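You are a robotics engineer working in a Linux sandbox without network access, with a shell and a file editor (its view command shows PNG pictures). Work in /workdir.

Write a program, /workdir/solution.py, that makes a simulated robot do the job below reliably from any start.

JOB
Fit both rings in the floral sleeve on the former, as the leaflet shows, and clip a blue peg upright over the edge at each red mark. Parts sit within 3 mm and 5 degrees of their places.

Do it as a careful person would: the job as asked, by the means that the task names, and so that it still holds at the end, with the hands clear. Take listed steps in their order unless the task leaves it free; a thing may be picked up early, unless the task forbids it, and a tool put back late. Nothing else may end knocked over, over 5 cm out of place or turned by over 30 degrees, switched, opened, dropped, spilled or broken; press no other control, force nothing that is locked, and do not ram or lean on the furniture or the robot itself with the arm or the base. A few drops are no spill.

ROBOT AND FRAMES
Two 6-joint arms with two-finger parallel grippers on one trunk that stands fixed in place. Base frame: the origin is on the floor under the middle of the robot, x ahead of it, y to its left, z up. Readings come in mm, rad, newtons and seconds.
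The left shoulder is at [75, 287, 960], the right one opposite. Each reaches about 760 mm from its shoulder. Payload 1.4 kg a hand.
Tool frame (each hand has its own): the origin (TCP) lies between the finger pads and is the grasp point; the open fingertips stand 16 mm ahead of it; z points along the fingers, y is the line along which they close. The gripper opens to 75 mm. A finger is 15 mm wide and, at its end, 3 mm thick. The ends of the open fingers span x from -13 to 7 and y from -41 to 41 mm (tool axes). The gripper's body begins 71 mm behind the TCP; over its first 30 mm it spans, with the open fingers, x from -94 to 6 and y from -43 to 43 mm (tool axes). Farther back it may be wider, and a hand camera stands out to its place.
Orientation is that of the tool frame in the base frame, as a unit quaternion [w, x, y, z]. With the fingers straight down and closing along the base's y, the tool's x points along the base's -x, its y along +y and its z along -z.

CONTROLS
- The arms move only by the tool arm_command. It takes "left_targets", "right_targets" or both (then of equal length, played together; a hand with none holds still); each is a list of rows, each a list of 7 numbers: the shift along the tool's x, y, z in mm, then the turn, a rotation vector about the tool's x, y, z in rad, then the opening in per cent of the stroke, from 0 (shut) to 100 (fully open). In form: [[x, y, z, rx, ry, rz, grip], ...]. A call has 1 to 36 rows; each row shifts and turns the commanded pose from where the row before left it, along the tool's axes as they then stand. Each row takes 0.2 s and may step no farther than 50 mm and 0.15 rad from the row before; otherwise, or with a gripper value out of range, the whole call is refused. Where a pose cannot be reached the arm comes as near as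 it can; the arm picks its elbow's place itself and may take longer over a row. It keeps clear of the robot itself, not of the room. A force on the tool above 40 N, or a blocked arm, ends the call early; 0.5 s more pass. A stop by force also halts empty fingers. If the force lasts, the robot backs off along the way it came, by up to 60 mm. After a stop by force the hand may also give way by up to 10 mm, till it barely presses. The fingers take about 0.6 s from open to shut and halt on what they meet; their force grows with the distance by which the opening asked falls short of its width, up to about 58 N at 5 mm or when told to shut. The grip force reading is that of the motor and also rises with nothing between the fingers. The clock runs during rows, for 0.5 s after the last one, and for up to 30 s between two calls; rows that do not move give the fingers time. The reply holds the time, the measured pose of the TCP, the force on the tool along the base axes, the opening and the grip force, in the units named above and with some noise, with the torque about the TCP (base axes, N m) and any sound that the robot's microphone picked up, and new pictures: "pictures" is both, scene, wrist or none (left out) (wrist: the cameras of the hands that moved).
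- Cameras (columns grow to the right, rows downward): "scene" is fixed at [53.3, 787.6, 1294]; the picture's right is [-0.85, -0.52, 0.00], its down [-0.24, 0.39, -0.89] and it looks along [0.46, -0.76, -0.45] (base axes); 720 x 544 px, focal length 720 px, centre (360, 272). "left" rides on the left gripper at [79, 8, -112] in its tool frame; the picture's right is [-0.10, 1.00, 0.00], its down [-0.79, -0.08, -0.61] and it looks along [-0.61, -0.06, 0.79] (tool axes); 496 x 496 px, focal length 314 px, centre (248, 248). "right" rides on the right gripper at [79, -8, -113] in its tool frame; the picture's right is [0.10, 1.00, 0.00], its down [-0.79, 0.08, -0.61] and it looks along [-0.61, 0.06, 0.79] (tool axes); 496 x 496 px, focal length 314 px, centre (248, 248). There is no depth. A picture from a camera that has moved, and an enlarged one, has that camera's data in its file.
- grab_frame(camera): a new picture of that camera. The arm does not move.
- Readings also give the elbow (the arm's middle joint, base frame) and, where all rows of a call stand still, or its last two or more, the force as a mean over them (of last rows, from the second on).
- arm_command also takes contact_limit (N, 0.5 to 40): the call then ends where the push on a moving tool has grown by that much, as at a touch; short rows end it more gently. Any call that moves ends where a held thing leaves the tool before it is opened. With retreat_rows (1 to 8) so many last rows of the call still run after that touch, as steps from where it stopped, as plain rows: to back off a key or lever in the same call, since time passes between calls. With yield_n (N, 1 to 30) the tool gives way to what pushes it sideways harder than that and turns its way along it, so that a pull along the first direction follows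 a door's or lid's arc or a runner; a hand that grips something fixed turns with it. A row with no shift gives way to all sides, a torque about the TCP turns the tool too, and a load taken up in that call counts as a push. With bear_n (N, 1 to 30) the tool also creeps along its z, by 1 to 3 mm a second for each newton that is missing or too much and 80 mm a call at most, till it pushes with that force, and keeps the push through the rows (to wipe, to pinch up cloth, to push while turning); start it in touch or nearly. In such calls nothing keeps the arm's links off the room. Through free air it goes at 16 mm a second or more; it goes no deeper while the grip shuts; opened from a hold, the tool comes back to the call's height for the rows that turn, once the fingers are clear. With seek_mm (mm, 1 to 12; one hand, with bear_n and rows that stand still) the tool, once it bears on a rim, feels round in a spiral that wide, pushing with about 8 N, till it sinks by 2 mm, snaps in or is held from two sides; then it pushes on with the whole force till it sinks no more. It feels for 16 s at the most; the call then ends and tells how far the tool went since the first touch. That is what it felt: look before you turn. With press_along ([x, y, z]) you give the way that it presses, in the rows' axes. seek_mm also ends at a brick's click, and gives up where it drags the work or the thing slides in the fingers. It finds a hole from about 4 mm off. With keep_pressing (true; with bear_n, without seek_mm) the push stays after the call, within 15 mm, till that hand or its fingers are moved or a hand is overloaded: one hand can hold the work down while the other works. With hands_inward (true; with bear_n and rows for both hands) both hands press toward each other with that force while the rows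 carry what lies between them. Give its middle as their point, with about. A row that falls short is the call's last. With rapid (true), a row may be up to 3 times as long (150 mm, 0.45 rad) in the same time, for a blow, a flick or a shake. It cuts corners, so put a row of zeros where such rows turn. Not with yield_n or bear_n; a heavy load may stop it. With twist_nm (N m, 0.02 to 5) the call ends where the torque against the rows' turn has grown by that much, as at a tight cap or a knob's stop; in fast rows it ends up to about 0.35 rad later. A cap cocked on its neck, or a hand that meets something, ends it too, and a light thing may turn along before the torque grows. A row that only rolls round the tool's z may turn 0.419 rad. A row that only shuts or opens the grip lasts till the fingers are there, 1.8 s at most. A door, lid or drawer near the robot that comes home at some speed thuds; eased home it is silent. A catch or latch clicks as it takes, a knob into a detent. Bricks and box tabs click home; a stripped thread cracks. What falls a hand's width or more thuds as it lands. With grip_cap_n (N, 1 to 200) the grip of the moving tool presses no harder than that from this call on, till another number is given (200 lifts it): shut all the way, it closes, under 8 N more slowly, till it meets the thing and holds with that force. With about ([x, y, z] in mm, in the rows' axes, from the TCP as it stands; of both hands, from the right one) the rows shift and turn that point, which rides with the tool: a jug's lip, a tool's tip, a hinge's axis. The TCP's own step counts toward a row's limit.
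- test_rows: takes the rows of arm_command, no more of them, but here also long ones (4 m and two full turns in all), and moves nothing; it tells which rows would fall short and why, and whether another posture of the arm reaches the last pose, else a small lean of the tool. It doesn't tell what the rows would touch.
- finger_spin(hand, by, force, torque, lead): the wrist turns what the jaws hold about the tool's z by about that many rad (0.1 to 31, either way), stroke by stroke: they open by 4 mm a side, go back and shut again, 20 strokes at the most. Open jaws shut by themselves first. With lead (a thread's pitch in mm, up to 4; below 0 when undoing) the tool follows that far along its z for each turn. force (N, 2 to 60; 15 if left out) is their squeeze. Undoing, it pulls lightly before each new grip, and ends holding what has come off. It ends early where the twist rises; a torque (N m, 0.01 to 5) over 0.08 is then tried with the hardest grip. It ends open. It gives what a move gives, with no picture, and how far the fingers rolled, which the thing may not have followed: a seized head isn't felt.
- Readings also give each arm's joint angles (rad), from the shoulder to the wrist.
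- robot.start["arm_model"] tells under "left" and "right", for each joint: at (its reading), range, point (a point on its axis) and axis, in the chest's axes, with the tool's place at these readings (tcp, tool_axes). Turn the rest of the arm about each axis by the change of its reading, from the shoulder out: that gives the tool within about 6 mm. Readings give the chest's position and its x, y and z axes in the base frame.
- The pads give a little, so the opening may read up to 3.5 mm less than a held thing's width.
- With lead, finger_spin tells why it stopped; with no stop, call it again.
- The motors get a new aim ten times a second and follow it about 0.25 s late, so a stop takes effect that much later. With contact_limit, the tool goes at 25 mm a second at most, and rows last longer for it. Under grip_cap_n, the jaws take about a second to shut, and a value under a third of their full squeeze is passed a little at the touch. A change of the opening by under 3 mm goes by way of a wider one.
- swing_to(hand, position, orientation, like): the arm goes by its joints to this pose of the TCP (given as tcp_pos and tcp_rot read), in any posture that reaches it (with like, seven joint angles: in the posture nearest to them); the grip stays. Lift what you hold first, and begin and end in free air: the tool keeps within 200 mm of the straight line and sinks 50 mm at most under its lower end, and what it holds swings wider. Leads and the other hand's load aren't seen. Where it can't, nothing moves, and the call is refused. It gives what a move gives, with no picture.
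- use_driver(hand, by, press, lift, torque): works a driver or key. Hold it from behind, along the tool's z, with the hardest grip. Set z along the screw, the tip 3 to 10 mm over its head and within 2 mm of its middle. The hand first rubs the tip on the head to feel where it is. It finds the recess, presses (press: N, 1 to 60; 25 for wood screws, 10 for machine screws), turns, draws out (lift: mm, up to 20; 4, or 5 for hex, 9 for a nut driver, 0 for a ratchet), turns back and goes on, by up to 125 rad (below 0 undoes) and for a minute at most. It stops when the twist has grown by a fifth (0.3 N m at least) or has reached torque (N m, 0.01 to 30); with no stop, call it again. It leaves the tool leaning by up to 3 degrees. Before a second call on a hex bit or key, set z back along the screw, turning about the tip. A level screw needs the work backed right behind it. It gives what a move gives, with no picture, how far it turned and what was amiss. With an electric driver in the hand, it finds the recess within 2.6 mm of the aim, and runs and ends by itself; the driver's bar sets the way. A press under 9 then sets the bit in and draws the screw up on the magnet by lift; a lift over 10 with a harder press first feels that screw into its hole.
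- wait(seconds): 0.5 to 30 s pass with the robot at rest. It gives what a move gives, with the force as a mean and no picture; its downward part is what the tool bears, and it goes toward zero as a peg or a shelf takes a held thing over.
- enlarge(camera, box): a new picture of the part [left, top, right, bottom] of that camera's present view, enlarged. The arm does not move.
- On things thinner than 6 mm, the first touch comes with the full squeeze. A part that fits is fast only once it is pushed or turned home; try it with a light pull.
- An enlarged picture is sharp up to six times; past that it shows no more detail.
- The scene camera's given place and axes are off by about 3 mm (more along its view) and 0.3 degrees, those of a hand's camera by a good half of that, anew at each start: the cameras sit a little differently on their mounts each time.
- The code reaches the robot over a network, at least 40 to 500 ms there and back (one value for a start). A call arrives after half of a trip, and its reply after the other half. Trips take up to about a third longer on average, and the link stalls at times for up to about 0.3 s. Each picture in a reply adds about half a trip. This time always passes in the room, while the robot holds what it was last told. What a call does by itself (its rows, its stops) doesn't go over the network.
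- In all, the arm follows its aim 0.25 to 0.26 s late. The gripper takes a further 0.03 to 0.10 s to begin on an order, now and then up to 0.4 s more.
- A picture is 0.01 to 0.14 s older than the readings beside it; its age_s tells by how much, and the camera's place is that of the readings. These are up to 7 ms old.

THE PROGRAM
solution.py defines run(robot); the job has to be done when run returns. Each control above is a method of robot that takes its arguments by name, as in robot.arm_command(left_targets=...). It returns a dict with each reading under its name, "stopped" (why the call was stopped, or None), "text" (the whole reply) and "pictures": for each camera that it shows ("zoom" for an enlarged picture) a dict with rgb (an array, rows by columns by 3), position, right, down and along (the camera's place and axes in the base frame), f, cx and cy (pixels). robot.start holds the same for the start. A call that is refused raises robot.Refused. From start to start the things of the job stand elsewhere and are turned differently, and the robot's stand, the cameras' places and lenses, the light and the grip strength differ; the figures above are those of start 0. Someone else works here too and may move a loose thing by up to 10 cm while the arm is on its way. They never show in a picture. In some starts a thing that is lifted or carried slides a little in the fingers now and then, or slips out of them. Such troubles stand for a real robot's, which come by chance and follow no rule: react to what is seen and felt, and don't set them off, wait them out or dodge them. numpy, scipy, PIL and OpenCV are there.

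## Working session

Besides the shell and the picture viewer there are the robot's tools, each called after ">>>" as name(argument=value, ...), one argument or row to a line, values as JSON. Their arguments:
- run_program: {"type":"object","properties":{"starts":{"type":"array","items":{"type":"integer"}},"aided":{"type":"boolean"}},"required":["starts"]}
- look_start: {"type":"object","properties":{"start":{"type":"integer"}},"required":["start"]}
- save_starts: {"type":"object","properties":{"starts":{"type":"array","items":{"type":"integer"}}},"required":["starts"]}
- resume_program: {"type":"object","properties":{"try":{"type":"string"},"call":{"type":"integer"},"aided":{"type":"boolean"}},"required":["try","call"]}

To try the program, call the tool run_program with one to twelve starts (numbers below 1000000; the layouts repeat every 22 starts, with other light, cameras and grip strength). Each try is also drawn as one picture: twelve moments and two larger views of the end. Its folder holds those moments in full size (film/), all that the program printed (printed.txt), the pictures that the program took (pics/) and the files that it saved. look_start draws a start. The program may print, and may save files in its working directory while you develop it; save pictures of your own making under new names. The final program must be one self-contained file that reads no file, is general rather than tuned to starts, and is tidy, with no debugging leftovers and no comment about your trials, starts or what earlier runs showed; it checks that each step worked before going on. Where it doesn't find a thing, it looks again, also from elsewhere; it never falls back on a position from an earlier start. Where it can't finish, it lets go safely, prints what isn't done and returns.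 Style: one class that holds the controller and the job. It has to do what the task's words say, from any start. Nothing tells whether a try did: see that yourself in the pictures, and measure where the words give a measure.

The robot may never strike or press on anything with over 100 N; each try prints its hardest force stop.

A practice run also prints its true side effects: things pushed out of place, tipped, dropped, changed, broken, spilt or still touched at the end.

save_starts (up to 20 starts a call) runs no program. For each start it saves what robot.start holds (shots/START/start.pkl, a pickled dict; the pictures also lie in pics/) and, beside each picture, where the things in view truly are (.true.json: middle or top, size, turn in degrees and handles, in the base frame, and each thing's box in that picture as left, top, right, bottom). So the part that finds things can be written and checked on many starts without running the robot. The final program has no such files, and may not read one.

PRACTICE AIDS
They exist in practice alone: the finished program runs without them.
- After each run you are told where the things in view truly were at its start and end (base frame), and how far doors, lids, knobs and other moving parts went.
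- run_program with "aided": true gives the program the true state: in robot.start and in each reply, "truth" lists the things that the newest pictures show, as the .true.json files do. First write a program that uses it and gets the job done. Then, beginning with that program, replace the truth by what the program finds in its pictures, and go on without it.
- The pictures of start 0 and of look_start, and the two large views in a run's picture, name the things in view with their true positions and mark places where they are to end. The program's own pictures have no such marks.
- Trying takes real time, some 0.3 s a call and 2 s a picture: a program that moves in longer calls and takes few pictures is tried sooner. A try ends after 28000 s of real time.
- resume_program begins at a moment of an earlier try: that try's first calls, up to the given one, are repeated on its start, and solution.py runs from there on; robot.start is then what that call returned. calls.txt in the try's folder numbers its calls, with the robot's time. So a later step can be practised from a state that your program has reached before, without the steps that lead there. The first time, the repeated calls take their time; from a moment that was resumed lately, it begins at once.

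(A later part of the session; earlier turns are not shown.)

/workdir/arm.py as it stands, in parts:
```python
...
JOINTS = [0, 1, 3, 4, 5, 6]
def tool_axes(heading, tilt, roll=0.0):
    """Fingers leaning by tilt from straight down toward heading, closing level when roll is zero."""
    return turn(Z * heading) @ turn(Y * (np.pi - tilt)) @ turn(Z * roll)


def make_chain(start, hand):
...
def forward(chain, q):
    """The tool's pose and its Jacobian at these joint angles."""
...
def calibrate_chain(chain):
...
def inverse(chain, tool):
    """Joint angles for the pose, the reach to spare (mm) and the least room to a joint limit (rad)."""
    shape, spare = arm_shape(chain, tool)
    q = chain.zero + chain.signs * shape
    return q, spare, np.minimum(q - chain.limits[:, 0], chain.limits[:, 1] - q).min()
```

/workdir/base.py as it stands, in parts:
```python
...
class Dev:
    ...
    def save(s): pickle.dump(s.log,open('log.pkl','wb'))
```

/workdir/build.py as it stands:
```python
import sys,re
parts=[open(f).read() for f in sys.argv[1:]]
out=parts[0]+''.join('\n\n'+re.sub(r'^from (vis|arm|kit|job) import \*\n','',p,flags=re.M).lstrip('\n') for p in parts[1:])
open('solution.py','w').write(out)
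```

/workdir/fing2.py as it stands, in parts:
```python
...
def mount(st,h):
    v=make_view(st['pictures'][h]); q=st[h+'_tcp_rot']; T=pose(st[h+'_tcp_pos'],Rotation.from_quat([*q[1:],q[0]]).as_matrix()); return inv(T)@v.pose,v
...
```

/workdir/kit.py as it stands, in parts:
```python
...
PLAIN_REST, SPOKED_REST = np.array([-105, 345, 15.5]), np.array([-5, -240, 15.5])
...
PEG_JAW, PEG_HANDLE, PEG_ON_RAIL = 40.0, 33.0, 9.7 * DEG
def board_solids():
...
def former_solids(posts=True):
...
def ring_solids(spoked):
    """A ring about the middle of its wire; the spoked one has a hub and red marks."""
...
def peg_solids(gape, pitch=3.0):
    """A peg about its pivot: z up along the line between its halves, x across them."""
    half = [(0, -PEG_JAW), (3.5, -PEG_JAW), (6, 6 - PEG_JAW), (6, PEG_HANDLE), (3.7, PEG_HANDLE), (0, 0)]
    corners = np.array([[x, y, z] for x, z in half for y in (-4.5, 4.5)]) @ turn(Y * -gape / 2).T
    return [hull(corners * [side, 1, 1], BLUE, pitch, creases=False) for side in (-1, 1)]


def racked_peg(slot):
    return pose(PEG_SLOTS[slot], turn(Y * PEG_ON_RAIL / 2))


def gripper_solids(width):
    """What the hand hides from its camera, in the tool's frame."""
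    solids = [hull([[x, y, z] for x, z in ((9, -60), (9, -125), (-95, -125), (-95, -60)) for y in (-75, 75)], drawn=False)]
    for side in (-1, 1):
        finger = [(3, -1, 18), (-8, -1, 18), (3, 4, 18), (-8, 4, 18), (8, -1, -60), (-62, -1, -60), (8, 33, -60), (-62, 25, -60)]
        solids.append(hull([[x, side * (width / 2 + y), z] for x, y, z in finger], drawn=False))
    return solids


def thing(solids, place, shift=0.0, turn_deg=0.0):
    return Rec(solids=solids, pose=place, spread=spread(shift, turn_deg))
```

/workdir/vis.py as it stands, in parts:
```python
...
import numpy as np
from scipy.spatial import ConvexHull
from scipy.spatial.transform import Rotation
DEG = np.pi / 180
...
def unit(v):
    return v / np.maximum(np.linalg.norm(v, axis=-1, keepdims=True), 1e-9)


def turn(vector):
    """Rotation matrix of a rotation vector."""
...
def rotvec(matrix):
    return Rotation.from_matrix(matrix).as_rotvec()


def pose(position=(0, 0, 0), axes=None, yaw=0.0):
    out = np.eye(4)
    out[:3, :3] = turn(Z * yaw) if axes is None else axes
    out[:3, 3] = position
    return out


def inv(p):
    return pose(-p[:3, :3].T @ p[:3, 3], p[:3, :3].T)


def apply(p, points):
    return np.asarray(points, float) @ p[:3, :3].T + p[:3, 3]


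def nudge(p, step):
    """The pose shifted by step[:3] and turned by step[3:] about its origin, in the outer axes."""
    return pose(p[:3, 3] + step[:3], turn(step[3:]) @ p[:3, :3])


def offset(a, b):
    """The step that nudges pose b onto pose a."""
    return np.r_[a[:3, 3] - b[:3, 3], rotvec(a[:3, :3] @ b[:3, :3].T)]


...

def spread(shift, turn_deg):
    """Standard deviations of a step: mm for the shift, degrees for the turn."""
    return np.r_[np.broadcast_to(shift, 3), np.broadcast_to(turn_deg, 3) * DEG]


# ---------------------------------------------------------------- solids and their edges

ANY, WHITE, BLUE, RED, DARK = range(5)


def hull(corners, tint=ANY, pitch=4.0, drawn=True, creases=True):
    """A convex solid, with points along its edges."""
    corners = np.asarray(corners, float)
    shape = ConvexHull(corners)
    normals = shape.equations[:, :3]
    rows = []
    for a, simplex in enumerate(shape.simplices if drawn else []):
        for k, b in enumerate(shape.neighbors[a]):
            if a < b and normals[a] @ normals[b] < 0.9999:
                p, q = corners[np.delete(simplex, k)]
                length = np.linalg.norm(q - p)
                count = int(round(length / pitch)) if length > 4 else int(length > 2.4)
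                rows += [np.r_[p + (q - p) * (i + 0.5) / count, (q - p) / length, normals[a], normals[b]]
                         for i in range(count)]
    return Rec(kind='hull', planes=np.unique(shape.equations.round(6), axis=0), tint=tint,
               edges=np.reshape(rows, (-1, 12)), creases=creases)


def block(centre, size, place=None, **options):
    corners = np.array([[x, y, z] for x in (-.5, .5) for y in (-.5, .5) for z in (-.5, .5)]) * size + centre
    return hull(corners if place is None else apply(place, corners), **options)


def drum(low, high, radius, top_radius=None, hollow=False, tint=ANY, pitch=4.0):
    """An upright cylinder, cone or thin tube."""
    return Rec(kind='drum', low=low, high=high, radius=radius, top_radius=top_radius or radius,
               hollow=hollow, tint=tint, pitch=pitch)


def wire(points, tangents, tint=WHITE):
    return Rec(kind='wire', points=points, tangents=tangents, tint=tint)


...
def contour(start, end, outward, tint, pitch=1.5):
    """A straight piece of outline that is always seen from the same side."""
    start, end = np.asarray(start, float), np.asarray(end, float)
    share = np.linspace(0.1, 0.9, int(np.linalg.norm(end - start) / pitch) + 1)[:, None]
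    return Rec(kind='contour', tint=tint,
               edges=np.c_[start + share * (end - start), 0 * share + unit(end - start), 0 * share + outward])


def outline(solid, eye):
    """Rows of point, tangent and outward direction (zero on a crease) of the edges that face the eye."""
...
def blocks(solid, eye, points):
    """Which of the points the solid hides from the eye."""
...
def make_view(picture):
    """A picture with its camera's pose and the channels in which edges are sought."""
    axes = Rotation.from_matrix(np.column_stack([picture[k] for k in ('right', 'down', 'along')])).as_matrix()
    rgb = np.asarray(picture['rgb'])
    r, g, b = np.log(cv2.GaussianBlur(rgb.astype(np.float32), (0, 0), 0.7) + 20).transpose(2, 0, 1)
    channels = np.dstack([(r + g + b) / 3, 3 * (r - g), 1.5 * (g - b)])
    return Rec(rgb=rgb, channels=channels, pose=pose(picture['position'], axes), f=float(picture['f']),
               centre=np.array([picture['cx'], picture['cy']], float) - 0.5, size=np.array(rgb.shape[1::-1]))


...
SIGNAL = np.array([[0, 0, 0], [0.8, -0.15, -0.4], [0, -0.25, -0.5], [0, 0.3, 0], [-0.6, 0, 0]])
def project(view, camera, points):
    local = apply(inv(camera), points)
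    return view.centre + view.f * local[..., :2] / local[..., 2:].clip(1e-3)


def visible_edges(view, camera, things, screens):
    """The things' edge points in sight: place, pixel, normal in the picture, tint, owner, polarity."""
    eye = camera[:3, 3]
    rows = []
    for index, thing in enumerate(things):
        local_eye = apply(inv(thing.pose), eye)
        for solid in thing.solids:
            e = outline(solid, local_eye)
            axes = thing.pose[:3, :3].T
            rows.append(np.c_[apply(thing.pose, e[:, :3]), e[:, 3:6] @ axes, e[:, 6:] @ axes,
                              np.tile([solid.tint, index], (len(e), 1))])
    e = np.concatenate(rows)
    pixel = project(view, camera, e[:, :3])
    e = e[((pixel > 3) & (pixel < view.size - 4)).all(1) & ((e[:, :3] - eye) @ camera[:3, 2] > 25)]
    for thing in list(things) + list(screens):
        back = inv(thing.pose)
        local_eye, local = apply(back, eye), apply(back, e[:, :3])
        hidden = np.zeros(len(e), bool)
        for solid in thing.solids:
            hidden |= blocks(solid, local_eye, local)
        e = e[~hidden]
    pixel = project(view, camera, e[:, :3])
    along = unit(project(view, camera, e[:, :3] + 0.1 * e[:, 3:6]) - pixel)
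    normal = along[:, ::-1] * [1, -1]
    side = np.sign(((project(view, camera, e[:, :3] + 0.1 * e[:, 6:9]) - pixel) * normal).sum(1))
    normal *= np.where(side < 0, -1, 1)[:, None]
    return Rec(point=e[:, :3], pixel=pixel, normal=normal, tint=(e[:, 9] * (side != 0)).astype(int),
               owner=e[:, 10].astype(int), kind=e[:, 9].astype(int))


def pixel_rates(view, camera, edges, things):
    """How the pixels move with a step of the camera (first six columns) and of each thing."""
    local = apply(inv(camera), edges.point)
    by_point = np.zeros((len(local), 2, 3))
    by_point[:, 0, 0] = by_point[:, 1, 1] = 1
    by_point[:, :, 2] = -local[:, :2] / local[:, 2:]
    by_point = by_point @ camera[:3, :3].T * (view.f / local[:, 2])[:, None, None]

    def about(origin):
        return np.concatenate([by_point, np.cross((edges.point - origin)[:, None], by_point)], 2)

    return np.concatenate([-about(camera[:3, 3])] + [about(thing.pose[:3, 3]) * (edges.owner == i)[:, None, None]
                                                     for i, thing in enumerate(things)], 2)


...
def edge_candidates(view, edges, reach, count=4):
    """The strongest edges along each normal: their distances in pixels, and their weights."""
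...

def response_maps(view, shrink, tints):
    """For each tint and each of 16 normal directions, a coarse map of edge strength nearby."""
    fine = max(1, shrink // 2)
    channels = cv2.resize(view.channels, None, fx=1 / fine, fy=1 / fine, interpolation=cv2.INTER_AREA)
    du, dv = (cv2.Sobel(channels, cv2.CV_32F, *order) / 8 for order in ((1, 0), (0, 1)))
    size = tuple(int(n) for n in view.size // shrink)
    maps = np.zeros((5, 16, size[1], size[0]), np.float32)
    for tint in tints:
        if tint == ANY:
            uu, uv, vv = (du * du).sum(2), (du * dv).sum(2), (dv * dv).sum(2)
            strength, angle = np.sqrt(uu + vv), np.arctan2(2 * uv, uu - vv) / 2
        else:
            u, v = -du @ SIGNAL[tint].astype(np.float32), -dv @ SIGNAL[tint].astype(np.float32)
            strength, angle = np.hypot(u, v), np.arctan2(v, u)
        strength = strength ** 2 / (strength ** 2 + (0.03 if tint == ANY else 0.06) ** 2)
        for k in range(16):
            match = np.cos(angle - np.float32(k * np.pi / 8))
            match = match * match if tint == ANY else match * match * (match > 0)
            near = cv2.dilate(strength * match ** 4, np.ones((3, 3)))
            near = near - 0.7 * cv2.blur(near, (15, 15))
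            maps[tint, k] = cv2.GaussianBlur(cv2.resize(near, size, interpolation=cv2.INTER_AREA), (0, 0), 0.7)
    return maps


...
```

View /workdir/m0.png

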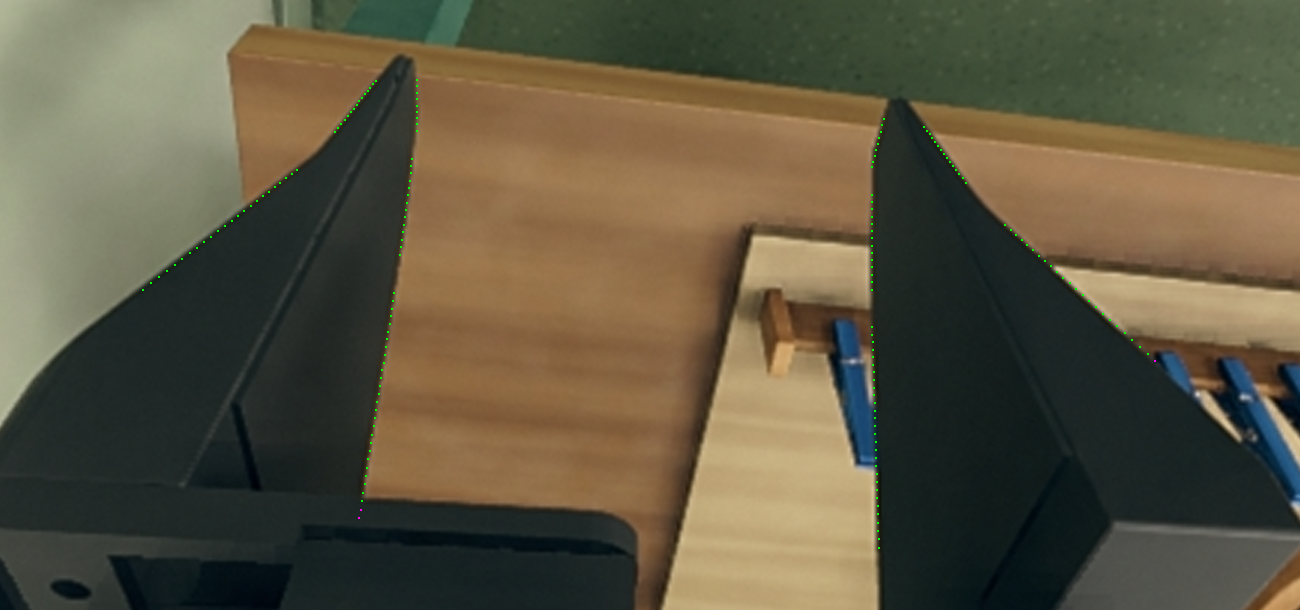

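```bash
cd /workdir; python3 - <<'E'
s=open('vis.py').read()
a=s.index("def visible_edges"); b=s.index("def pixel_rates")
s=s[:a]+'''def thing(solids, place, doubt=0.0):
    """A rigid set of solids with its pose, the covariance of that pose and a ball that holds it."""
    points = np.concatenate([s.bounds for s in solids])
    middle = (points.min(0) + points.max(0)) / 2
    return Rec(solids=solids, pose=place, doubt=np.eye(6) * doubt, middle=middle,
               radius=np.linalg.norm(points - middle, axis=1).max() + 2)


def moved(item, place, doubt=None):
    return Rec(**{**vars(item), 'pose': place, 'doubt': item.doubt if doubt is None else doubt})


def in_view(view, camera, item, margin=0.0):
    local = apply(inv(camera) @ item.pose, item.middle)
    low, high = -view.centre / view.f, (view.size - view.centre) / view.f
    outside = np.r_[(low * local[2] - local[:2]) / np.hypot(1, low), (local[:2] - high * local[2]) / np.hypot(1, high)]
    return outside.max() < item.radius + margin


def visible_edges(view, camera, things, screens):
    """The things' edge points in sight: place, pixel, normal in the picture, tint and owner."""
    eye = camera[:3, 3]
    rows = [np.zeros((0, 11))]
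    for index, item in enumerate(things):
        local_eye, axes = apply(inv(item.pose), eye), item.pose[:3, :3].T
        for solid in item.solids:
            e = outline(solid, local_eye)
            rows.append(np.c_[apply(item.pose, e[:, :3]), e[:, 3:6] @ axes, e[:, 6:] @ axes,
                              np.tile([solid.tint, index], (len(e), 1))])
    e = np.concatenate(rows)
    pixel = project(view, camera, e[:, :3])
    e = e[((pixel > 3) & (pixel < view.size - 4)).all(1) & ((e[:, :3] - eye) @ camera[:3, 2] > 25)]
    for item in list(screens) + list(things):
        back = inv(item.pose)
        local_eye, local = apply(back, eye), apply(back, e[:, :3])
        near = np.flatnonzero(np.linalg.norm(np.cross(unit(local - local_eye), item.middle - local_eye), axis=1)
                              < item.radius)
        if len(near):
            e = np.delete(e, near[np.any([blocks(s, local_eye, local[near]) for s in item.solids], 0)], 0)
    pixel = project(view, camera, e[:, :3])
    along = unit(project(view, camera, e[:, :3] + 0.1 * e[:, 3:6]) - pixel)
    normal = along[:, ::-1] * [1, -1]
    side = np.sign(((project(view, camera, e[:, :3] + 0.1 * e[:, 6:9]) - pixel) * normal).sum(1))
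    normal *= np.where(side < 0, -1, 1)[:, None]
    return Rec(point=e[:, :3], pixel=pixel, normal=normal, tint=(e[:, 9] * (side != 0)).astype(int),
               owner=e[:, 10].astype(int))


'''+s[b:]
a=s.index("def response_maps"); 
s=s[:a]+'''def response_map(view, shrink, tint):
    """For each of 16 normal directions, a coarse map of how strong an edge of that tint lies nearby."""
    if (shrink, tint) not in view.maps:
        channels = cv2.resize(view.channels, None, fx=2 / shrink, fy=2 / shrink, interpolation=cv2.INTER_AREA)
        du, dv = (cv2.Sobel(channels, cv2.CV_32F, *order) / 8 for order in ((1, 0), (0, 1)))
        if tint == ANY:
            uu, uv, vv = (du * du).sum(2), (du * dv).sum(2), (dv * dv).sum(2)
            strength, angle = np.sqrt(uu + vv), np.arctan2(2 * uv, uu - vv) / 2
        else:
            u, v = -du @ SIGNAL[tint].astype(np.float32), -dv @ SIGNAL[tint].astype(np.float32)
            strength, angle = np.hypot(u, v), np.arctan2(v, u)
        strength = strength ** 2 / (strength ** 2 + (0.03 if tint == ANY else 0.06) ** 2)
        maps = []
        for k in range(16):
            match = np.cos(angle - np.float32(k * np.pi / 8))
            match = np.square(np.square(np.square(match if tint == ANY else match.clip(0))))
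            near = cv2.dilate(strength * match, np.ones((3, 3)))
            near = cv2.resize(near - 0.7 * cv2.blur(near, (15, 15)), None, fx=0.5, fy=0.5, interpolation=cv2.INTER_AREA)
            maps.append(np.pad(cv2.GaussianBlur(near, (0, 0), 0.7), 1))
        view.maps[shrink, tint] = np.array(maps)
    return view.maps[shrink, tint]


def coarse_steps(view, edges, rates, keep=4):
    """Searches a grid of steps (in standard deviations) for those that lay the edges on the picture's."""
    chosen = np.linspace(0, len(rates) - 1, min(len(rates), 300)).astype(int)
    flat = rates[chosen].reshape(-1, rates.shape[2])
    _, sizes, ways = np.linalg.svd(flat / np.sqrt(len(chosen)), full_matrices=False)
    sizes, ways = sizes[:6].clip(1e-6), ways[:6]
    bins = np.round(np.arctan2(edges.normal[chosen, 1], edges.normal[chosen, 0]) / (np.pi / 8)).astype(int) % 16
    tints, which = np.unique(edges.tint[chosen], return_inverse=True)
    steps, span = np.zeros((1, ways.shape[1])), 2.6 * sizes
    for shrink in (8, 4, 2):
        pitch = 0.9 * shrink
        if shrink > 2 and np.prod(2 * np.round(span / (pitch / 2)) + 1) * len(steps) < 6000:
            continue
        maps = np.array([response_map(view, shrink, tint) for tint in tints])
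        counts = np.round(span / pitch)
        while np.prod(2 * counts + 1) * len(steps) > 30000:
            counts[np.flatnonzero(counts)[-1]] -= 1
        grid = np.stack(np.meshgrid(*[np.arange(-n, n + 1) for n in counts]), -1).reshape(-1, len(counts))
        steps = (steps[:, None] + grid * pitch / sizes @ ways).reshape(-1, steps.shape[1])
        scores = []
        for part in np.array_split(steps, len(steps) // 2000 + 1):
            at = (edges.pixel[chosen] + (part @ flat.T).reshape(len(part), -1, 2) + 0.5) / shrink + 1
            u, v = at[..., 0].astype(int).clip(0, maps.shape[3] - 1), at[..., 1].astype(int).clip(0, maps.shape[2] - 1)
            scores.append(maps[which, bins, v, u].mean(1) - 0.003 * (part ** 2).sum(1))
        scores = np.concatenate(scores)
        best = []
        for _ in range(keep if shrink == 2 else 4 * keep):
            best.append(steps[scores.argmax()])
            scores[np.linalg.norm((steps - best[-1]) @ ways.T * sizes, axis=1) < 1.5 * pitch] = -9
        steps, span = np.array(best), np.minimum(2.6 * sizes, 0.6 * pitch)
    return np.unique(steps, axis=0)


def fit(view, camera, things, screens=()):
    """Lays the things' edges on the picture, moving the camera and the things as far as their doubts allow.

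    Screens only hide; those in camera.screens ride with the camera. Returns the camera and the things as
    found, each thing with the number of its edge points in sight and the share of them that lies on an edge.
    """
    present = [i for i, item in enumerate(things) if in_view(view, camera.pose, item, 30)]
    bodies = [camera] + [things[i] for i in present]
    roots = [vectors * np.sqrt(values.clip(0)) for values, vectors in (np.linalg.eigh(b.doubt) for b in bodies)]
    scale = block_diag(*[root[:, np.abs(root).max(0) > 1e-5] for root in roots])

    def placed(step):
        return [moved(b, nudge(b.pose, m)) for b, m in zip(bodies, (scale @ step).reshape(-1, 6))]

    def linearise(step):
        eye, *items = placed(step)
        hiding = [moved(s, eye.pose @ s.pose) for s in camera.screens] + list(screens)
        edges = visible_edges(view, eye.pose, items, hiding)
        return edges, pixel_rates(view, eye.pose, edges, items) @ scale

    def refine(step, reaches):
        out = Rec(step=step, score=-1.0, system=np.eye(len(step)), edges=None)
        for reach in reaches:
            edges, rates = linearise(step)
            if len(rates) < 8:
                break
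            rates = np.einsum('ni,nij->nj', edges.normal, rates)
            where, weight = edge_candidates(view, edges, reach)
            change = np.zeros_like(step)
            for width in np.geomspace(reach / 2, max(reach / 6, 0.55), 8):
                miss = where - (rates @ change)[:, None]
                belief = weight * np.exp(-0.5 * (miss / width) ** 2)
                belief /= belief.sum(1, keepdims=True) + 0.12
                system = rates.T @ (rates * belief.sum(1)[:, None]) / (2 * width) ** 2 + np.eye(len(step))
                change = np.linalg.solve(system, rates.T @ (belief * where).sum(1) / (2 * width) ** 2 - step)
            step = step + change
            edges.hit = (weight * (np.abs(where - (rates @ change)[:, None]) < 1.3)).max(1) > 0.2
            out = Rec(step=step, score=(belief.sum() - 0.25 * step @ step) / len(belief), system=system, edges=edges)
        return out

    starts = [np.zeros(scale.shape[1])]
    first, first_rates = linearise(starts[0])
    if len(first_rates) >= 8 and np.percentile(np.sqrt((first_rates ** 2).sum((1, 2))), 90) > 3:
        starts += list(coarse_steps(view, first, first_rates))
    best = refine(max((refine(step, (6.0, 3.0)) for step in starts), key=lambda r: r.score).step, (3.0, 2.0))
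    doubts = scale @ np.linalg.inv(best.system) @ scale.T
    found = placed(best.step)
    result = [moved(item, item.pose) for item in things]
    for item in result:
        item.seen, item.share = 0, 0.0
    for k, body in enumerate(found):
        body.doubt = doubts[6 * k:6 * k + 6, 6 * k:6 * k + 6]
        if k:
            hits = [] if best.edges is None else best.edges.hit[best.edges.owner == k - 1]
            body.seen, body.share = len(hits), np.sum(hits) / max(len(hits), 1)
            result[present[k - 1]] = body
    return Rec(camera=found[0], things=result, score=best.score, edges=best.edges)
'''
s=s.replace("from scipy.spatial import ConvexHull","from scipy.linalg import block_diag\nfrom scipy.spatial import ConvexHull")
s=s.replace("edges=np.reshape(rows, (-1, 12)), creases=creases)","edges=np.reshape(rows, (-1, 12)), creases=creases, bounds=corners)")
s=s.replace("hollow=hollow, tint=tint, pitch=pitch)","hollow=hollow, tint=tint, pitch=pitch,\n               bounds=np.array([[*(radius * way[:2]), z] for way in (X, Y, -X, -Y) for z in (low, high)]))")
s=s.replace("tangents=tangents, tint=tint)","tangents=tangents, tint=tint, bounds=points)")
s=s.replace("return Rec(kind='contour', tint=tint,","return Rec(kind='contour', tint=tint, bounds=np.array([start, end]),")
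s=s.replace("size=np.array(rgb.shape[1::-1]))","size=np.array(rgb.shape[1::-1]), maps={})")
s=s.replace('''def spread(shift, turn_deg):
    """Standard deviations of a step: mm for the shift, degrees for the turn."""
    return np.r_[np.broadcast_to(shift, 3), np.broadcast_to(turn_deg, 3) * DEG]
''','''def spread(shift, turn_deg):
    """Sizes of a step's six parts: mm for the shift, degrees for the turn."""
    return np.r_[np.broadcast_to(shift, 3), np.broadcast_to(turn_deg, 3) * DEG]


def doubt(shift, turn_deg):
    """Covariance of a pose with these standard deviations."""
    return np.diag(spread(shift, turn_deg) ** 2)


def carry(lever):
    """Turns a step about one point into the same step about the point that lies that far from it."""
    out = np.eye(6)
    out[:3, 3:] = np.cross(lever, np.eye(3))
    return out
''')
s=s.replace('def thing(solids, place, doubt=0.0):','def thing(solids, place, unsure=0.0):').replace("doubt=np.eye(6) * doubt, middle","doubt=np.zeros((6, 6)) + unsure, middle")
s=s.replace("def moved(item, place, doubt=None):","def moved(item, place, unsure=None):").replace("item.doubt if doubt is None else doubt}","item.doubt if unsure is None else unsure}")
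open('vis.py','w').write(s)
s=open('kit.py').read()
s=s[:s.index("def gripper_solids")]+'''def hand_solids(width):
    """What a hand hides from a camera, in the tool's frame."""
    solids = [block([-42, 0, -82], [106, 130, 62], drawn=False), block([-44, 0, -200], [70, 70, 180], drawn=False)]
    tip = [(4.5, -1, 16.5), (-9, -1, 16.5), (4.5, 5.5, 16.5), (-9, 5.5, 16.5)]
    neck = [(6.5, -1, -10), (-31, -1, -10), (6.5, 8.5, -10), (-31, 8.5, -10)]
    root = [(13, -1, -58), (-66, -1, -58), (13, 23, -58), (-66, 23, -58)]
    for side in (-1, 1):
        for part in (tip + neck, neck + root):
            solids.append(hull([[x, side * (width / 2 + y), z] for x, y, z in part], drawn=False))
    return solids


def finger_contours(width):
    """The fingers' outline as their own camera sees it, in the tool's frame."""
    pieces = [((-9.8, 0.6, 13.4), (-22.8, 0.85, -1.6), -Y), ((-22.8, 0.85, -1.6), (-45, 1.65, -31.8), -Y),
              ((3.2, 5.1, 13.4), (5.2, 7.1, -7.6), Y), ((6.2, 7.7, -13.6), (10.2, 17, -46.6), Y),
              ((3.2, -0.2, 14.9), (-8.8, 0.4, 14.9), Z - Y)]
    return [contour((a + Y * width / 2) * mirror, (b + Y * width / 2) * mirror, out * mirror, DARK)
            for a, b, out in pieces for mirror in ([1, 1, 1], [1, -1, 1])]
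'''
open('kit.py','w').write(s)
E
cat > core.py <<'E'
from kit import *
from itertools import product

HANDS = ('left', 'right')
STROKE = 75.0
FRICTION = np.array([5, 13, 10, 10, 5.5, 4.5]) * 1e-3    # how far each joint trails its command, rad
ROUGHNESS = np.array([2, 2.5, 4, 2, 1.5, 1.5]) * 1e-3    # how exactly a joint can be set, rad
PLAY = np.array([4, 1, 1, 1, 2, 2]) * 1e-3               # half the play between motor and link, rad
JOINT_SETS = [np.array(s, bool) for s in product((0, 1), repeat=6)][1:]


class Job:
    def __init__(self, robot):
        self.robot = robot
        self.readings = dict(robot.start)
        self.board = np.eye(4)
        self.world = {}
        self.arms = {}
        for hand in HANDS:
            chain = calibrate_chain(make_chain(robot.start, hand))
            self.arms[hand] = Rec(chain=chain, q=chain.at, aim=chain.at, lag=np.outer(FRICTION, [-1, 1]),
                                  way=np.zeros(6), play=np.zeros(6), travel=np.zeros(6), grip=100.0,
                                  sightings=[], held=None, in_hand=None)
        self.note(robot.start)
        for hand, arm in self.arms.items():
            arm.mount = inv(forward(arm.chain, arm.q)[0]) @ make_view(robot.start['pictures'][hand]).pose

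    # ------------------------------------------------------------ readings and their errors

    def note(self, reply):
        """Takes in a reply; the joint readings are sharpened with the tool's finer position."""
        self.readings.update(reply)
        for hand, arm in self.arms.items():
            q = np.array(self.readings[hand + '_joint angles'])[JOINTS]
            w, x, y, z = self.readings[hand + '_tcp_rot']
            read = pose(self.readings[hand + '_tcp_pos'], Rotation.from_quat([x, y, z, w]).as_matrix())
            tool, jacobian = forward(arm.chain, q)
            weight = 1 / spread(0.12, 0.05)
            a = jacobian * weight[:, None]
            q = q + np.linalg.solve(a.T @ a + np.eye(6) / 0.5e-3 ** 2, a.T @ (offset(read, tool) * weight))
            change = q - arm.q
            arm.play = np.clip(arm.play + change / PLAY, -1, 1)
            arm.travel = arm.travel + np.where(np.abs(change) > 0.8e-3, np.abs(change), 0)
            arm.q = q
        return reply

    def width(self, hand):
        return self.readings[hand + '_grip_width']

    def posture(self, hand, q, play=None):
        """The tool's pose as read (board frame), and the terms in which the reading's error is modelled."""
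        arm = self.arms[hand]
        tool, jacobian = forward(arm.chain, q)
        base = carry(tool[:3, 3] - arm.chain.points[0])
        own = block_diag(tool[:3, :3], tool[:3, :3])
        load = (carry(tool[:3, :3] @ [-44, 0, -120]) @ jacobian)[2] / 500
        terms = np.c_[jacobian * 2.5 * DEG, base * spread(15, 2), own * spread(3, 1), jacobian * load * DEG,
                      jacobian * (q - arm.chain.at) * 0.7 * DEG, jacobian * PLAY * (arm.play if play is None else play)]
        to_board = block_diag(self.board[:3, :3].T, self.board[:3, :3].T)
        return Rec(q=q, pose=inv(self.board) @ tool, terms=to_board @ terms, jacobian=to_board @ jacobian,
                   travel=arm.travel + np.abs(q - arm.q))

    @staticmethod
    def kinship(first, second):
        """Covariance of the reading errors between two lists of postures."""
        a, b = (Rec(**{key: np.array([vars(p)[key] for p in group]) for key in ('q', 'terms', 'jacobian', 'travel')})
                for group in (first, second))
        near = np.exp(-0.5 * ((a.q[:, None] - b.q) ** 2).sum(2) / 0.6 ** 2)
        recent = np.exp(-np.abs(a.travel[:, None] - b.travel) / 0.02) * (0.3 * PLAY) ** 2
        out = np.einsum('aij,abj,bkj->aibk', a.jacobian, recent, b.jacobian, optimize=True)
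        out = out.reshape(6 * len(first), -1) + np.kron(near, doubt(1.5, 0.3))
        return out + a.terms.reshape(len(out), -1) @ b.terms.reshape(6 * len(second), -1).T

    def learn(self, hand, tool, unsure):
        """Adds a sighting of where the tool truly is."""
        arm = self.arms[hand]
        here = self.posture(hand, arm.q)
        here.error, here.doubt = offset(tool, here.pose), unsure + doubt(0.1, 0.03)
        if len(arm.sightings) >= 40:
            qs = np.array([s.q for s in arm.sightings] + [arm.q])
            gaps = np.linalg.norm(qs[:, None] - qs, axis=2) + np.tril(np.full((len(qs),) * 2, 99.0))
            del arm.sightings[gaps.min(1)[:-4].argmin()]
        arm.sightings.append(here)
        arm.precision = np.linalg.inv(self.kinship(arm.sightings, arm.sightings)
                                      + block_diag(*[s.doubt for s in arm.sightings]))
        arm.weights = arm.precision @ np.concatenate([s.error for s in arm.sightings])

    def estimate(self, hand, q=None, play=None):
        """The tool's true pose in the board's frame, and its covariance, at these joint readings."""
        arm = self.arms[hand]
        here = self.posture(hand, arm.q if q is None else q, play)
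        unsure = self.kinship([here], [here])
        if not arm.sightings:
            return here.pose, unsure
        link = self.kinship([here], arm.sightings)
        return nudge(here.pose, link @ arm.weights), unsure - link @ arm.precision @ link.T

    def tool(self, hand):
        return self.estimate(hand)[0]

    def solve(self, hand, goal):
        """Joint readings at which the tool truly stands at the goal, with the reach and joint room to spare."""
        chain = self.arms[hand].chain
        read = goal
        for _ in range(3):
            q = inverse(chain, self.board @ read)[0]
            read = goal @ inv(self.estimate(hand, q, np.zeros(6))[0]) @ inv(self.board) @ forward(chain, q)[0]
        return inverse(chain, self.board @ read)

    # ------------------------------------------------------------ moving

    def send(self, hand, aims, rest=1, **options):
        """Commands these joint angles, a row each, then rests for some rows."""
        arm = self.arms[hand]
        rows, last = [], forward(arm.chain, arm.aim)[0]
        for aim in aims:
            here = forward(arm.chain, aim)[0]
            step = inv(last) @ here
            rows.append([*map(float, step[:3, 3]), *map(float, rotvec(step[:3, :3])), float(arm.grip)])
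            last, arm.aim = here, aim
        rows += [[0.0] * 6 + [float(arm.grip)]] * rest
        for part in np.array_split(np.array(rows), (len(rows) + 35) // 36):
            reply = self.note(self.robot.arm_command(**{hand + '_targets': part.tolist()}, **options))
            if reply['stopped']:
                print('STOP', reply['stopped'])
        return reply

    def swing(self, hand, q):
        """Goes to these joint angles by swing_to, which also fixes what the arm is commanded to."""
        arm = self.arms[hand]
        goal = forward(arm.chain, q)[0]
        x, y, z, w = Rotation.from_matrix(goal[:3, :3]).as_quat()
        self.note(self.robot.swing_to(hand=hand, position=goal[:3, 3].tolist(), orientation=[w, x, y, z],
                                      like=np.insert(q, 2, 0.0).tolist()))
        arm.aim = q

    def follow(self, hand, way_points, pace=25.0, rest=1):
        """Runs through joint way points, leading each joint by its friction; pace is mm a row."""
        arm = self.arms[hand]
        began, last, lead, aims = arm.q, arm.q, arm.aim - arm.q, []
        for q in way_points:
            change = q - last
            going = np.abs(change) > 0.3e-3
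            arm.way = np.where(going, np.sign(change), arm.way)
            lead = np.where(going, arm.lag[np.arange(6), (change > 0).astype(int)], lead)
            move = forward(arm.chain, (last + q) / 2)[1] @ change
            count = int(max(np.linalg.norm(move[:3]) / pace, np.linalg.norm(move[3:]) / 0.09, np.abs(change).max() / 0.09)) + 1
            aims += [np.clip(last + change * (k + 1) / count + lead, *arm.chain.limits.T) for k in range(count)]
            last = q
        self.send(hand, aims, rest)
        return arm.q - began

    def go(self, hand, *goals, pace=25.0):
        self.follow(hand, [self.solve(hand, goal)[0] for goal in goals], pace)

    def settle(self, hand, goal, within, point=(0, 0, 0), tries=10):
        """Brings a point of the tool to its goal by small moves of few joints; within is a spread."""
        arm = self.arms[hand]
        for attempt in range(tries + 1):
            tool = self.tool(hand)
            error = offset(goal @ pose(point), tool @ pose(point)) / within
            if np.abs(error).max() < 1 or attempt == tries:
                return np.abs(error).max() < 1
            rates = carry(tool[:3, :3] @ point) @ self.posture(hand, arm.q).jacobian / within[:, None]
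            options = []
            for used in JOINT_SETS:
                change = np.zeros(6)
                a = rates[:, used]
                change[used] = np.linalg.solve(a.T @ a + np.eye(used.sum()) / 0.1 ** 2, a.T @ error)
                rough = ROUGHNESS * used * np.where(change * arm.way < 0, 0.5, 0.35)
                options.append((((error - rates @ change) ** 2).sum() + ((rates * rough) ** 2).sum(), change))
            change = min(options, key=lambda option: option[0])[1]
            change += PLAY * (np.sign(change) - arm.play) * (change != 0) * [1, 0, 0, 0, 0, 0]
            done = self.follow(hand, [arm.q + change], pace=6.0)
            side = (np.arange(6), (change > 0).astype(int))
            short = np.clip(change - done, -4e-3, 4e-3) * (np.abs(change) > 0.3e-3)
            arm.lag[side] = np.clip(arm.lag[side] + 0.6 * short, -2.2 * FRICTION, 2.2 * FRICTION)
            self.debug_settle(hand, error, change, done)

    def set_grip(self, hand, width, rest=2, **options):
        self.arms[hand].grip = float(np.clip(100 * width / STROKE, 0, 100))
        return self.send(hand, [], rest, **options)

    # ------------------------------------------------------------ looking

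    def snap(self, hand, point=None, size=None):
        """A new picture of that hand's camera; with a point, enlarged to show that size around it."""
        if point is None:
            return make_view(self.note(self.robot.grab_frame(camera=hand))['pictures'][hand])
        picture = self.robot.start['pictures'][hand]
        full = np.array(picture['rgb'].shape[1::-1])
        local = apply(inv(self.tool(hand) @ self.arms[hand].mount), point)
        half = np.clip(picture['f'] * size / 2 / local[2], full.min() / 12, full.min() / 2)
        middle = np.clip(np.array([picture['cx'], picture['cy']]) + picture['f'] * local[:2] / local[2], half, full - half)
        box = [int(n) for n in np.r_[middle - half, middle + half]]
        return make_view(self.note(self.robot.enlarge(camera=hand, box=box))['pictures']['zoom'])

    def camera(self, hand):
        """That hand's camera as expected, with the hand that hides part of its view."""
        arm = self.arms[hand]
        tool, unsure = self.estimate(hand)
        lever = carry(tool[:3, :3] @ arm.mount[:3, 3])
        return Rec(pose=tool @ arm.mount, doubt=lever @ (unsure + doubt(0.5, 0.2)) @ lever.T,
                   screens=[thing(hand_solids(self.width(hand)), inv(arm.mount))])

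    def look(self, hand, view=None):
        """Fits the known world to a picture; where it fits, the hand and the things are known better."""
        arm = self.arms[hand]
        view = view or self.snap(hand)
        other = HANDS[hand == 'left']
        screens = [thing(hand_solids(self.width(other) + 2), self.tool(other))]
        result = fit(view, self.camera(hand), list(self.world.values()), screens)
        result.things = dict(zip(self.world, result.things))
        self.debug_look(hand, view, result)
        if result.score > 0.45:
            tool = result.camera.pose @ inv(arm.mount)
            lever = carry(tool[:3, 3] - result.camera.pose[:3, 3])
            self.learn(hand, tool, lever @ result.camera.doubt @ lever.T)
            self.world.update({name: item for name, item in result.things.items() if item.share > 0.5})
        return result

    def calibrate_camera(self, hand, view):
        """Finds where the camera sits on its mount from the open fingers in its picture."""
        arm = self.arms[hand]
        camera = Rec(pose=arm.mount, doubt=doubt(2.5, 0), screens=[])
        result = fit(view, camera, [thing(finger_contours(self.width(hand)), np.eye(4))])
        print('mount', hand, result.camera.pose[:3, 3], arm.mount[:3, 3], result.score)
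        if result.things[0].share > 0.7:
            arm.mount = result.camera.pose
        return result.things[0].share > 0.7

    def furnish(self):
        self.world = {'board': thing(board_solids(), np.eye(4)),
                      'former': thing(former_solids(), np.eye(4), doubt([0.5, 0.5, 0], [0, 0, 1])),
                      'plain': thing(ring_solids(False), pose(PLAIN_REST), doubt([1, 1, 0], 0)),
                      'spoked': thing(ring_solids(True), pose(SPOKED_REST), doubt([1, 1, 0], [0, 0, 1]))}
        self.world.update({slot: thing(peg_solids(PEG_ON_RAIL), racked_peg(slot)) for slot in range(9)})
E
cat > dev.py <<'E'
import pickle, time as _time
from PIL import Image as _Image
np.set_printoptions(precision=2, suppress=True, linewidth=200)
_n=[0]
def _debug_look(self, hand, view, result, tag=''):
    _n[0]+=1
    im=view.rgb.copy()
    if result.edges is not None:
        for p,h in zip(result.edges.pixel.round().astype(int),result.edges.hit): im[p[1],p[0]]=(0,255,0) if h else (255,0,255)
    _Image.fromarray(im if hand=='scene' else im[::-1,::-1]).save(f'L{_n[0]:03d}_{hand[0]}.jpg',quality=90,subsampling=0)
    items=result.things.items() if isinstance(result.things,dict) else enumerate(result.things)
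    d=''
    if hand!='scene':
        e=offset(result.camera.pose@inv(self.arms[hand].mount),self.tool(hand)); d=f'{e[:3].round(1)}{(e[3:]/DEG).round(1)}'
    print(f'  L{_n[0]} {hand[0]} t{self.readings["time_s"]:.0f} sc{result.score:.2f} {d}',' '.join(f'{k}:{t.seen}/{t.share:.2f}' for k,t in items if t.seen and (isinstance(k,str) or t.doubt.any())),tag)
Job.debug_look=_debug_look
Job.verbose=False
def _debug_settle(self,hand,error,change,done):
    if self.verbose: print('    s',error.round(1),(change*1000).round(1),(done*1000).round(1))
Job.debug_settle=_debug_settle
E
cat > exp2.py <<'E'
def run(robot):
    j=Job(robot); j.verbose=True
    t={x['name']:x for x in robot.start['truth']}
    j.board=pose(np.array(t['spoked ring']['centre'])*[1,1,0]+[5,240,752]); j.furnish()
    P=lambda p,hd,ti,ro=0: pose(p,tool_axes(hd*DEG,ti*DEG,ro*DEG))
    for h,y in(('left',330),('right',-300)): j.swing(h,inverse(j.arms[h].chain,pose([330,y,1020],tool_axes(0,15*DEG)))[0])
    h='right'; a=j.arms[h]
    v=j.snap(h); j.calibrate_camera(h,v); j.look(h,v)
    j.go(h,P([-130,-60,200],30,45)); j.look(h)
    j.go(h,P([-70,-20,190],30,48)); j.look(h)
    for jn in (0,4,5):
        T0=None
        for d in [8,8,8,-4,-4,-4,-4,-4,-4,4,4,4,4,4]:
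            aim=a.aim.copy(); aim[jn]+=d*1e-3; j.send(h,[aim])
            r=fit(j.snap(h),j.camera(h),list(j.world.values())); T=r.camera.pose@inv(a.mount)
            if T0 is None: T0,q0,aim0=T,a.q,a.aim
            J=j.posture(h,a.q).jacobian; W=1/spread(0.3,0.05); A=J*W[:,None]
            ex=offset(T,T0)-J@(a.q-q0)
            print(jn,d,'aim',((a.aim-aim0)*1e3)[jn].round(1),'q',((a.q-q0)*1e3).round(1),'extra',ex[:3].round(1),'joint',(A[:,jn]@(ex*W)/(A[:,jn]@A[:,jn])*1e3).round(1))
    for d in ([0,0,-10],[4,0,0],[0,4,0],[0,-6,2],[-5,0,5]):
        goal=P(np.array([-70,-20,190])+d,30,48)
        print('settle',d,j.settle(h,goal,spread(0.4,1.5))); j.look(h)
    j.go(h,P([-60,-120,230],20,50),P([60,-100,200],15,70)); r=j.look(h)
    for b in ([100,0,260,160],[200,0,360,160],[300,0,460,160]): robot.enlarge(camera=h,box=b)
E
python3 build.py vis.py arm.py kit.py core.py dev.py exp2.py
```

```text
(no output)
```

>>> run_program(
  starts=[19],
  aided=true,
)

```text
start 19: the program ran to its end; ended at 180 s after 142 calls; force stops 0; side effects: none; picture: runs/007_start19/film.png
truly, at the start (base frame, mm): plain ring middle [529.0, 285.0, 767.0], turned -90.0 degrees; floral sleeve middle [634.0, 130.0, 807.0], turned -90.0 degrees; spoked ring middle [629.0, -300.0, 773.0], turned -90.0 degrees; blue peg middle [462.0, -196.0, 806.0], turned 0.0 degrees; blue peg middle [462.0, -227.0, 806.0], turned 0.0 degrees; blue peg middle [462.0, -258.0, 806.0], turned 0.0 degrees; blue peg middle [462.0, -289.0, 806.0], turned 0.0 degrees; blue peg middle [462.0, -382.0, 806.0], turned 0.0 degrees; blue peg middle [462.0, -413.0, 806.0], turned 0.0 degrees; blue peg middle [462.0, -444.0, 806.0], turned 0.0 degrees; blue peg lever middle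 [454.0, -444.0, 803.0], turned to 9.7 degrees (shut 0.0, open 15.0); blue peg lever middle [454.0, -413.0, 803.0], turned to 9.7 degrees (shut 0.0, open 15.0); blue peg lever middle [454.0, -382.0, 803.0], turned to 9.7 degrees (shut 0.0, open 15.0); blue peg lever middle [454.0, -351.0, 803.0], turned to 9.7 degrees (shut 0.0, open 15.0); blue peg lever middle [454.0, -320.0, 803.0], turned to 9.7 degrees (shut 0.0, open 15.0); blue peg lever middle [454.0, -289.0, 803.0], turned to 9.7 degrees (shut 0.0, open 15.0)
truly, at the end (base frame, mm): plain ring middle [529.0, 285.0, 767.0], turned -90.0 degrees; floral sleeve middle [634.0, 130.0, 807.0], turned -90.0 degrees; spoked ring middle [629.0, -300.0, 773.0], turned -90.0 degrees; blue peg middle [462.0, -196.0, 806.0], turned 0.0 degrees; blue peg middle [462.0, -227.0, 806.0], turned 0.0 degrees; blue peg middle [462.0, -258.0, 806.0], turned 0.0 degrees; blue peg middle [462.0, -289.0, 806.0], turned 0.0 degrees; shade former middle [634.0, -60.0, 820.0], turned -90.0 degrees; pegging board middle [579.0, -60.0, 766.0], turned -90.0 degrees; pegging leaflet middle [936.0, -92.0, 873.0], turned -76.0 degrees; blue peg lever middle [454.0, -196.0, 803.0], turned to 9.7 degrees (shut 0.0, open 15.0); blue peg lever middle [454.0, -227.0, 803.0], turned to 9.7 degrees (shut 0.0, open 15.0); blue peg lever middle [454.0, -258.0, 803.0], turned to 9.7 degrees (shut 0.0, open 15.0); blue peg lever middle [454.0, -289.0, 803.0], turned to 9.7 degrees (shut 0.0, open 15.0); blue peg lever middle [454.0, -320.0, 803.0], turned to 9.7 degrees (shut 0.0, open 15.0); blue peg lever middle [454.0, -351.0, 803.0], turned to 9.7 degrees (shut 0.0, open 15.0)
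truly, parts that move: blue peg lever turns from 0 (shut) to 15 (open) degrees: 9.7 at the start, 9.7 to 9.7 on the way, 9.7 at the end; blue peg lever turns from 0 (shut) to 15 (open) degrees: 9.7 at the start, 9.7 to 9.7 on the way, 9.7 at the end; blue peg lever turns from 0 (shut) to 15 (open) degrees: 9.7 at the start, 9.7 to 9.7 on the way, 9.7 at the end; blue peg lever turns from 0 (shut) to 15 (open) degrees: 9.7 at the start, 9.7 to 9.7 on the way, 9.7 at the end; blue peg lever turns from 0 (shut) to 15 (open) degrees: 9.7 at the start, 9.7 to 9.7 on the way, 9.7 at the end; blue peg lever turns from 0 (shut) to 15 (open) degrees: 9.7 at the start, 9.7 to 9.7 on the way, 9.7 at the end; blue peg lever turns from 0 (shut) to 15 (open) degrees: 9.7 at the start, 9.7 to 9.7 on the way, 9.7 at the end; blue peg lever turns from 0 (shut) to 15 (open) degrees: 9.7 at the start, 9.7 to 9.7 on the way, 9.7 at the end
2 -0.6 -0.8  3.5  8.4  1.8]
    s [ 1.7 -2.6  3.4  0.1 -0.2 -0.2] [ 0.  -2.6  0.   0.   7.4  0. ] [ 1.3 -2.8  1.3 -3.1  6.5  0.3]
    s [ 0.7 -2.1  0.   0.2  0.  -0.1] [0.  0.  0.  0.  6.2 4. ] [-0.2 -2.  -0.2  3.8  9.2  7. ]
    s [ 0.6  1.3 -1.5  0.3 -0.   0.4] [ 0.   1.8  0.  -2.3 -3.2 -3.4] [  1.9   1.8   1.6 -11.2 -14.1  -1.9]
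    s [-0.2 -6.3 -3.2 -0.1  0.2 -0. ] [ 0.   0.   0.   7.1 12.8 -2.5] [ 0.3  4.5 -0.1  4.3 15.9 -1.1]
    s [-0.6 -1.1  4.2  0.4  0.   0.3] [ 0.  -3.8  0.   2.3  0.  -5.5] [-0.6 -3.6 -2.6  7.3  3.2 -6.3]
    s [0.  1.7 1.6 0.7 0.1 0.2] [ 0.   0.   0.  -3.   0.  13.8] [ 0.9  0.9 -0.4 -2.6  2.2 16. ]
settle [0, 4, 0] True
  L6 r t153 sc0.70 [-0.2  0.1 -0.3][-0.1  0.   0. ] board:69/0.52 former:420/0.95 plain:9/1.00 
    s [  0.2 -25.3   6.6   0.3  -0.1   0.7] [-32.9 -11.7   0.   23.2 -33.  -20.6] [-32.9 -12.2   4.4  20.6 -35.1 -19.2]
    s [ 0.   3.7  1.8  0.2 -0.6  0.3] [ 0.   0.   0.  -3.7 -9.6 -5.3] [-1.2 -0.2 -1.4 -4.4 -9.7 -3.1]
    s [-1.3  1.  -1.1 -0.  -0.5  0. ] [ 0.   0.   0.   2.2 -4.3 -3.3] [-0.4 -0.5 -5.4 11.8 -5.4 -3.7]
    s [ 0.8  0.5 -3.4 -0.  -0.6 -0.2] [ 0.   3.2  0.  -2.1  0.   0. ] [ 0.   6.   0.5 -1.9 -0.2 -1.8]
    s [ 1.   0.7  2.5  0.1 -0.7 -0.3] [ 0.   0.   0.  -4.2  0.   2.2] [-1.3  0.1 -0.1 -0.1 -1.9 -0.2]
    s [ 0.6  1.6  2.5  0.  -0.8 -0.3] [ 0.   0.   0.  -4.2 -2.4  2.4] [ 0.2 -0.3  0.3 -8.8 -1.7  1.9]
    s [-2.8 -0.8 -0.5 -0.2 -0.5 -0.3] [0.  0.  0.  4.  0.  2.8] [-0.3  0.7  0.7  5.3 -3.1  2.5]
    s [ 0.  -1.1  2.  -0.2 -0.7 -0.3] [ 0.  -1.8  0.   1.1  0.  -9.1] [ 0.3 -0.8 -0.7  0.8 -0.1 -9.5]
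    s [-0.5 -0.4  1.5  0.  -0.6 -0.5] [ 0.  -1.5  0.   1.1  2.2  6.1] [ 0.2 -0.3 -0.5  2.5  8.2 10. ]
    s [ 0.   0.8  2.  -0.1 -0.8 -0.1] [ 0.  -1.5  0.   0.  -2.9 -5.1] [ 0.9 -3.1  0.6 -1.7 -1.2 -4.9]
settle [0, -6, 2] True
  L7 r t167 sc0.71 [ 0.  -0.2  0.2][ 0.   0.  -0.1] board:76/0.53 former:427/0.96 plain:41/1.00 
    s [-12.8  16.1   6.4  -0.   -0.6  -0.2] [26.8 -8.5  0.  11.5 22.1 10.2] [29.4 -7.9 -2.6  6.  20.3  9.2]
    s [-1.4 -9.1 -3.8  0.2 -0.4 -0.5] [ 0.   0.   0.  10.2 19.4  3.9] [ 0.6 -1.2  0.4  3.4 16.   2.9]
    s [-2.1 -3.5 -3.5  0.5 -0.3  0. ] [0.  0.  0.  7.8 5.8 1.7] [-0.2  0.7 -0.4  8.4  3.8  3.9]
    s [ 1.  -0.8 -0.5  0.6 -0.6  0.2] [ 0.   0.   0.   0.   1.7 -3.3] [ 0.1 -0.2 -0.1  0.1 -0.2 -1.9]
settle [-5, 0, 5] True
  L8 r t173 sc0.72 [-0.4  0.5 -0.1][-0.   0.   0.1] board:82/0.57 former:429/0.96 plain:50/0.98 
  L9 r t177 sc0.84 [ 1.3 -1.2  1.7][-0.1 -0.2 -0. ] former:13/1.00
```

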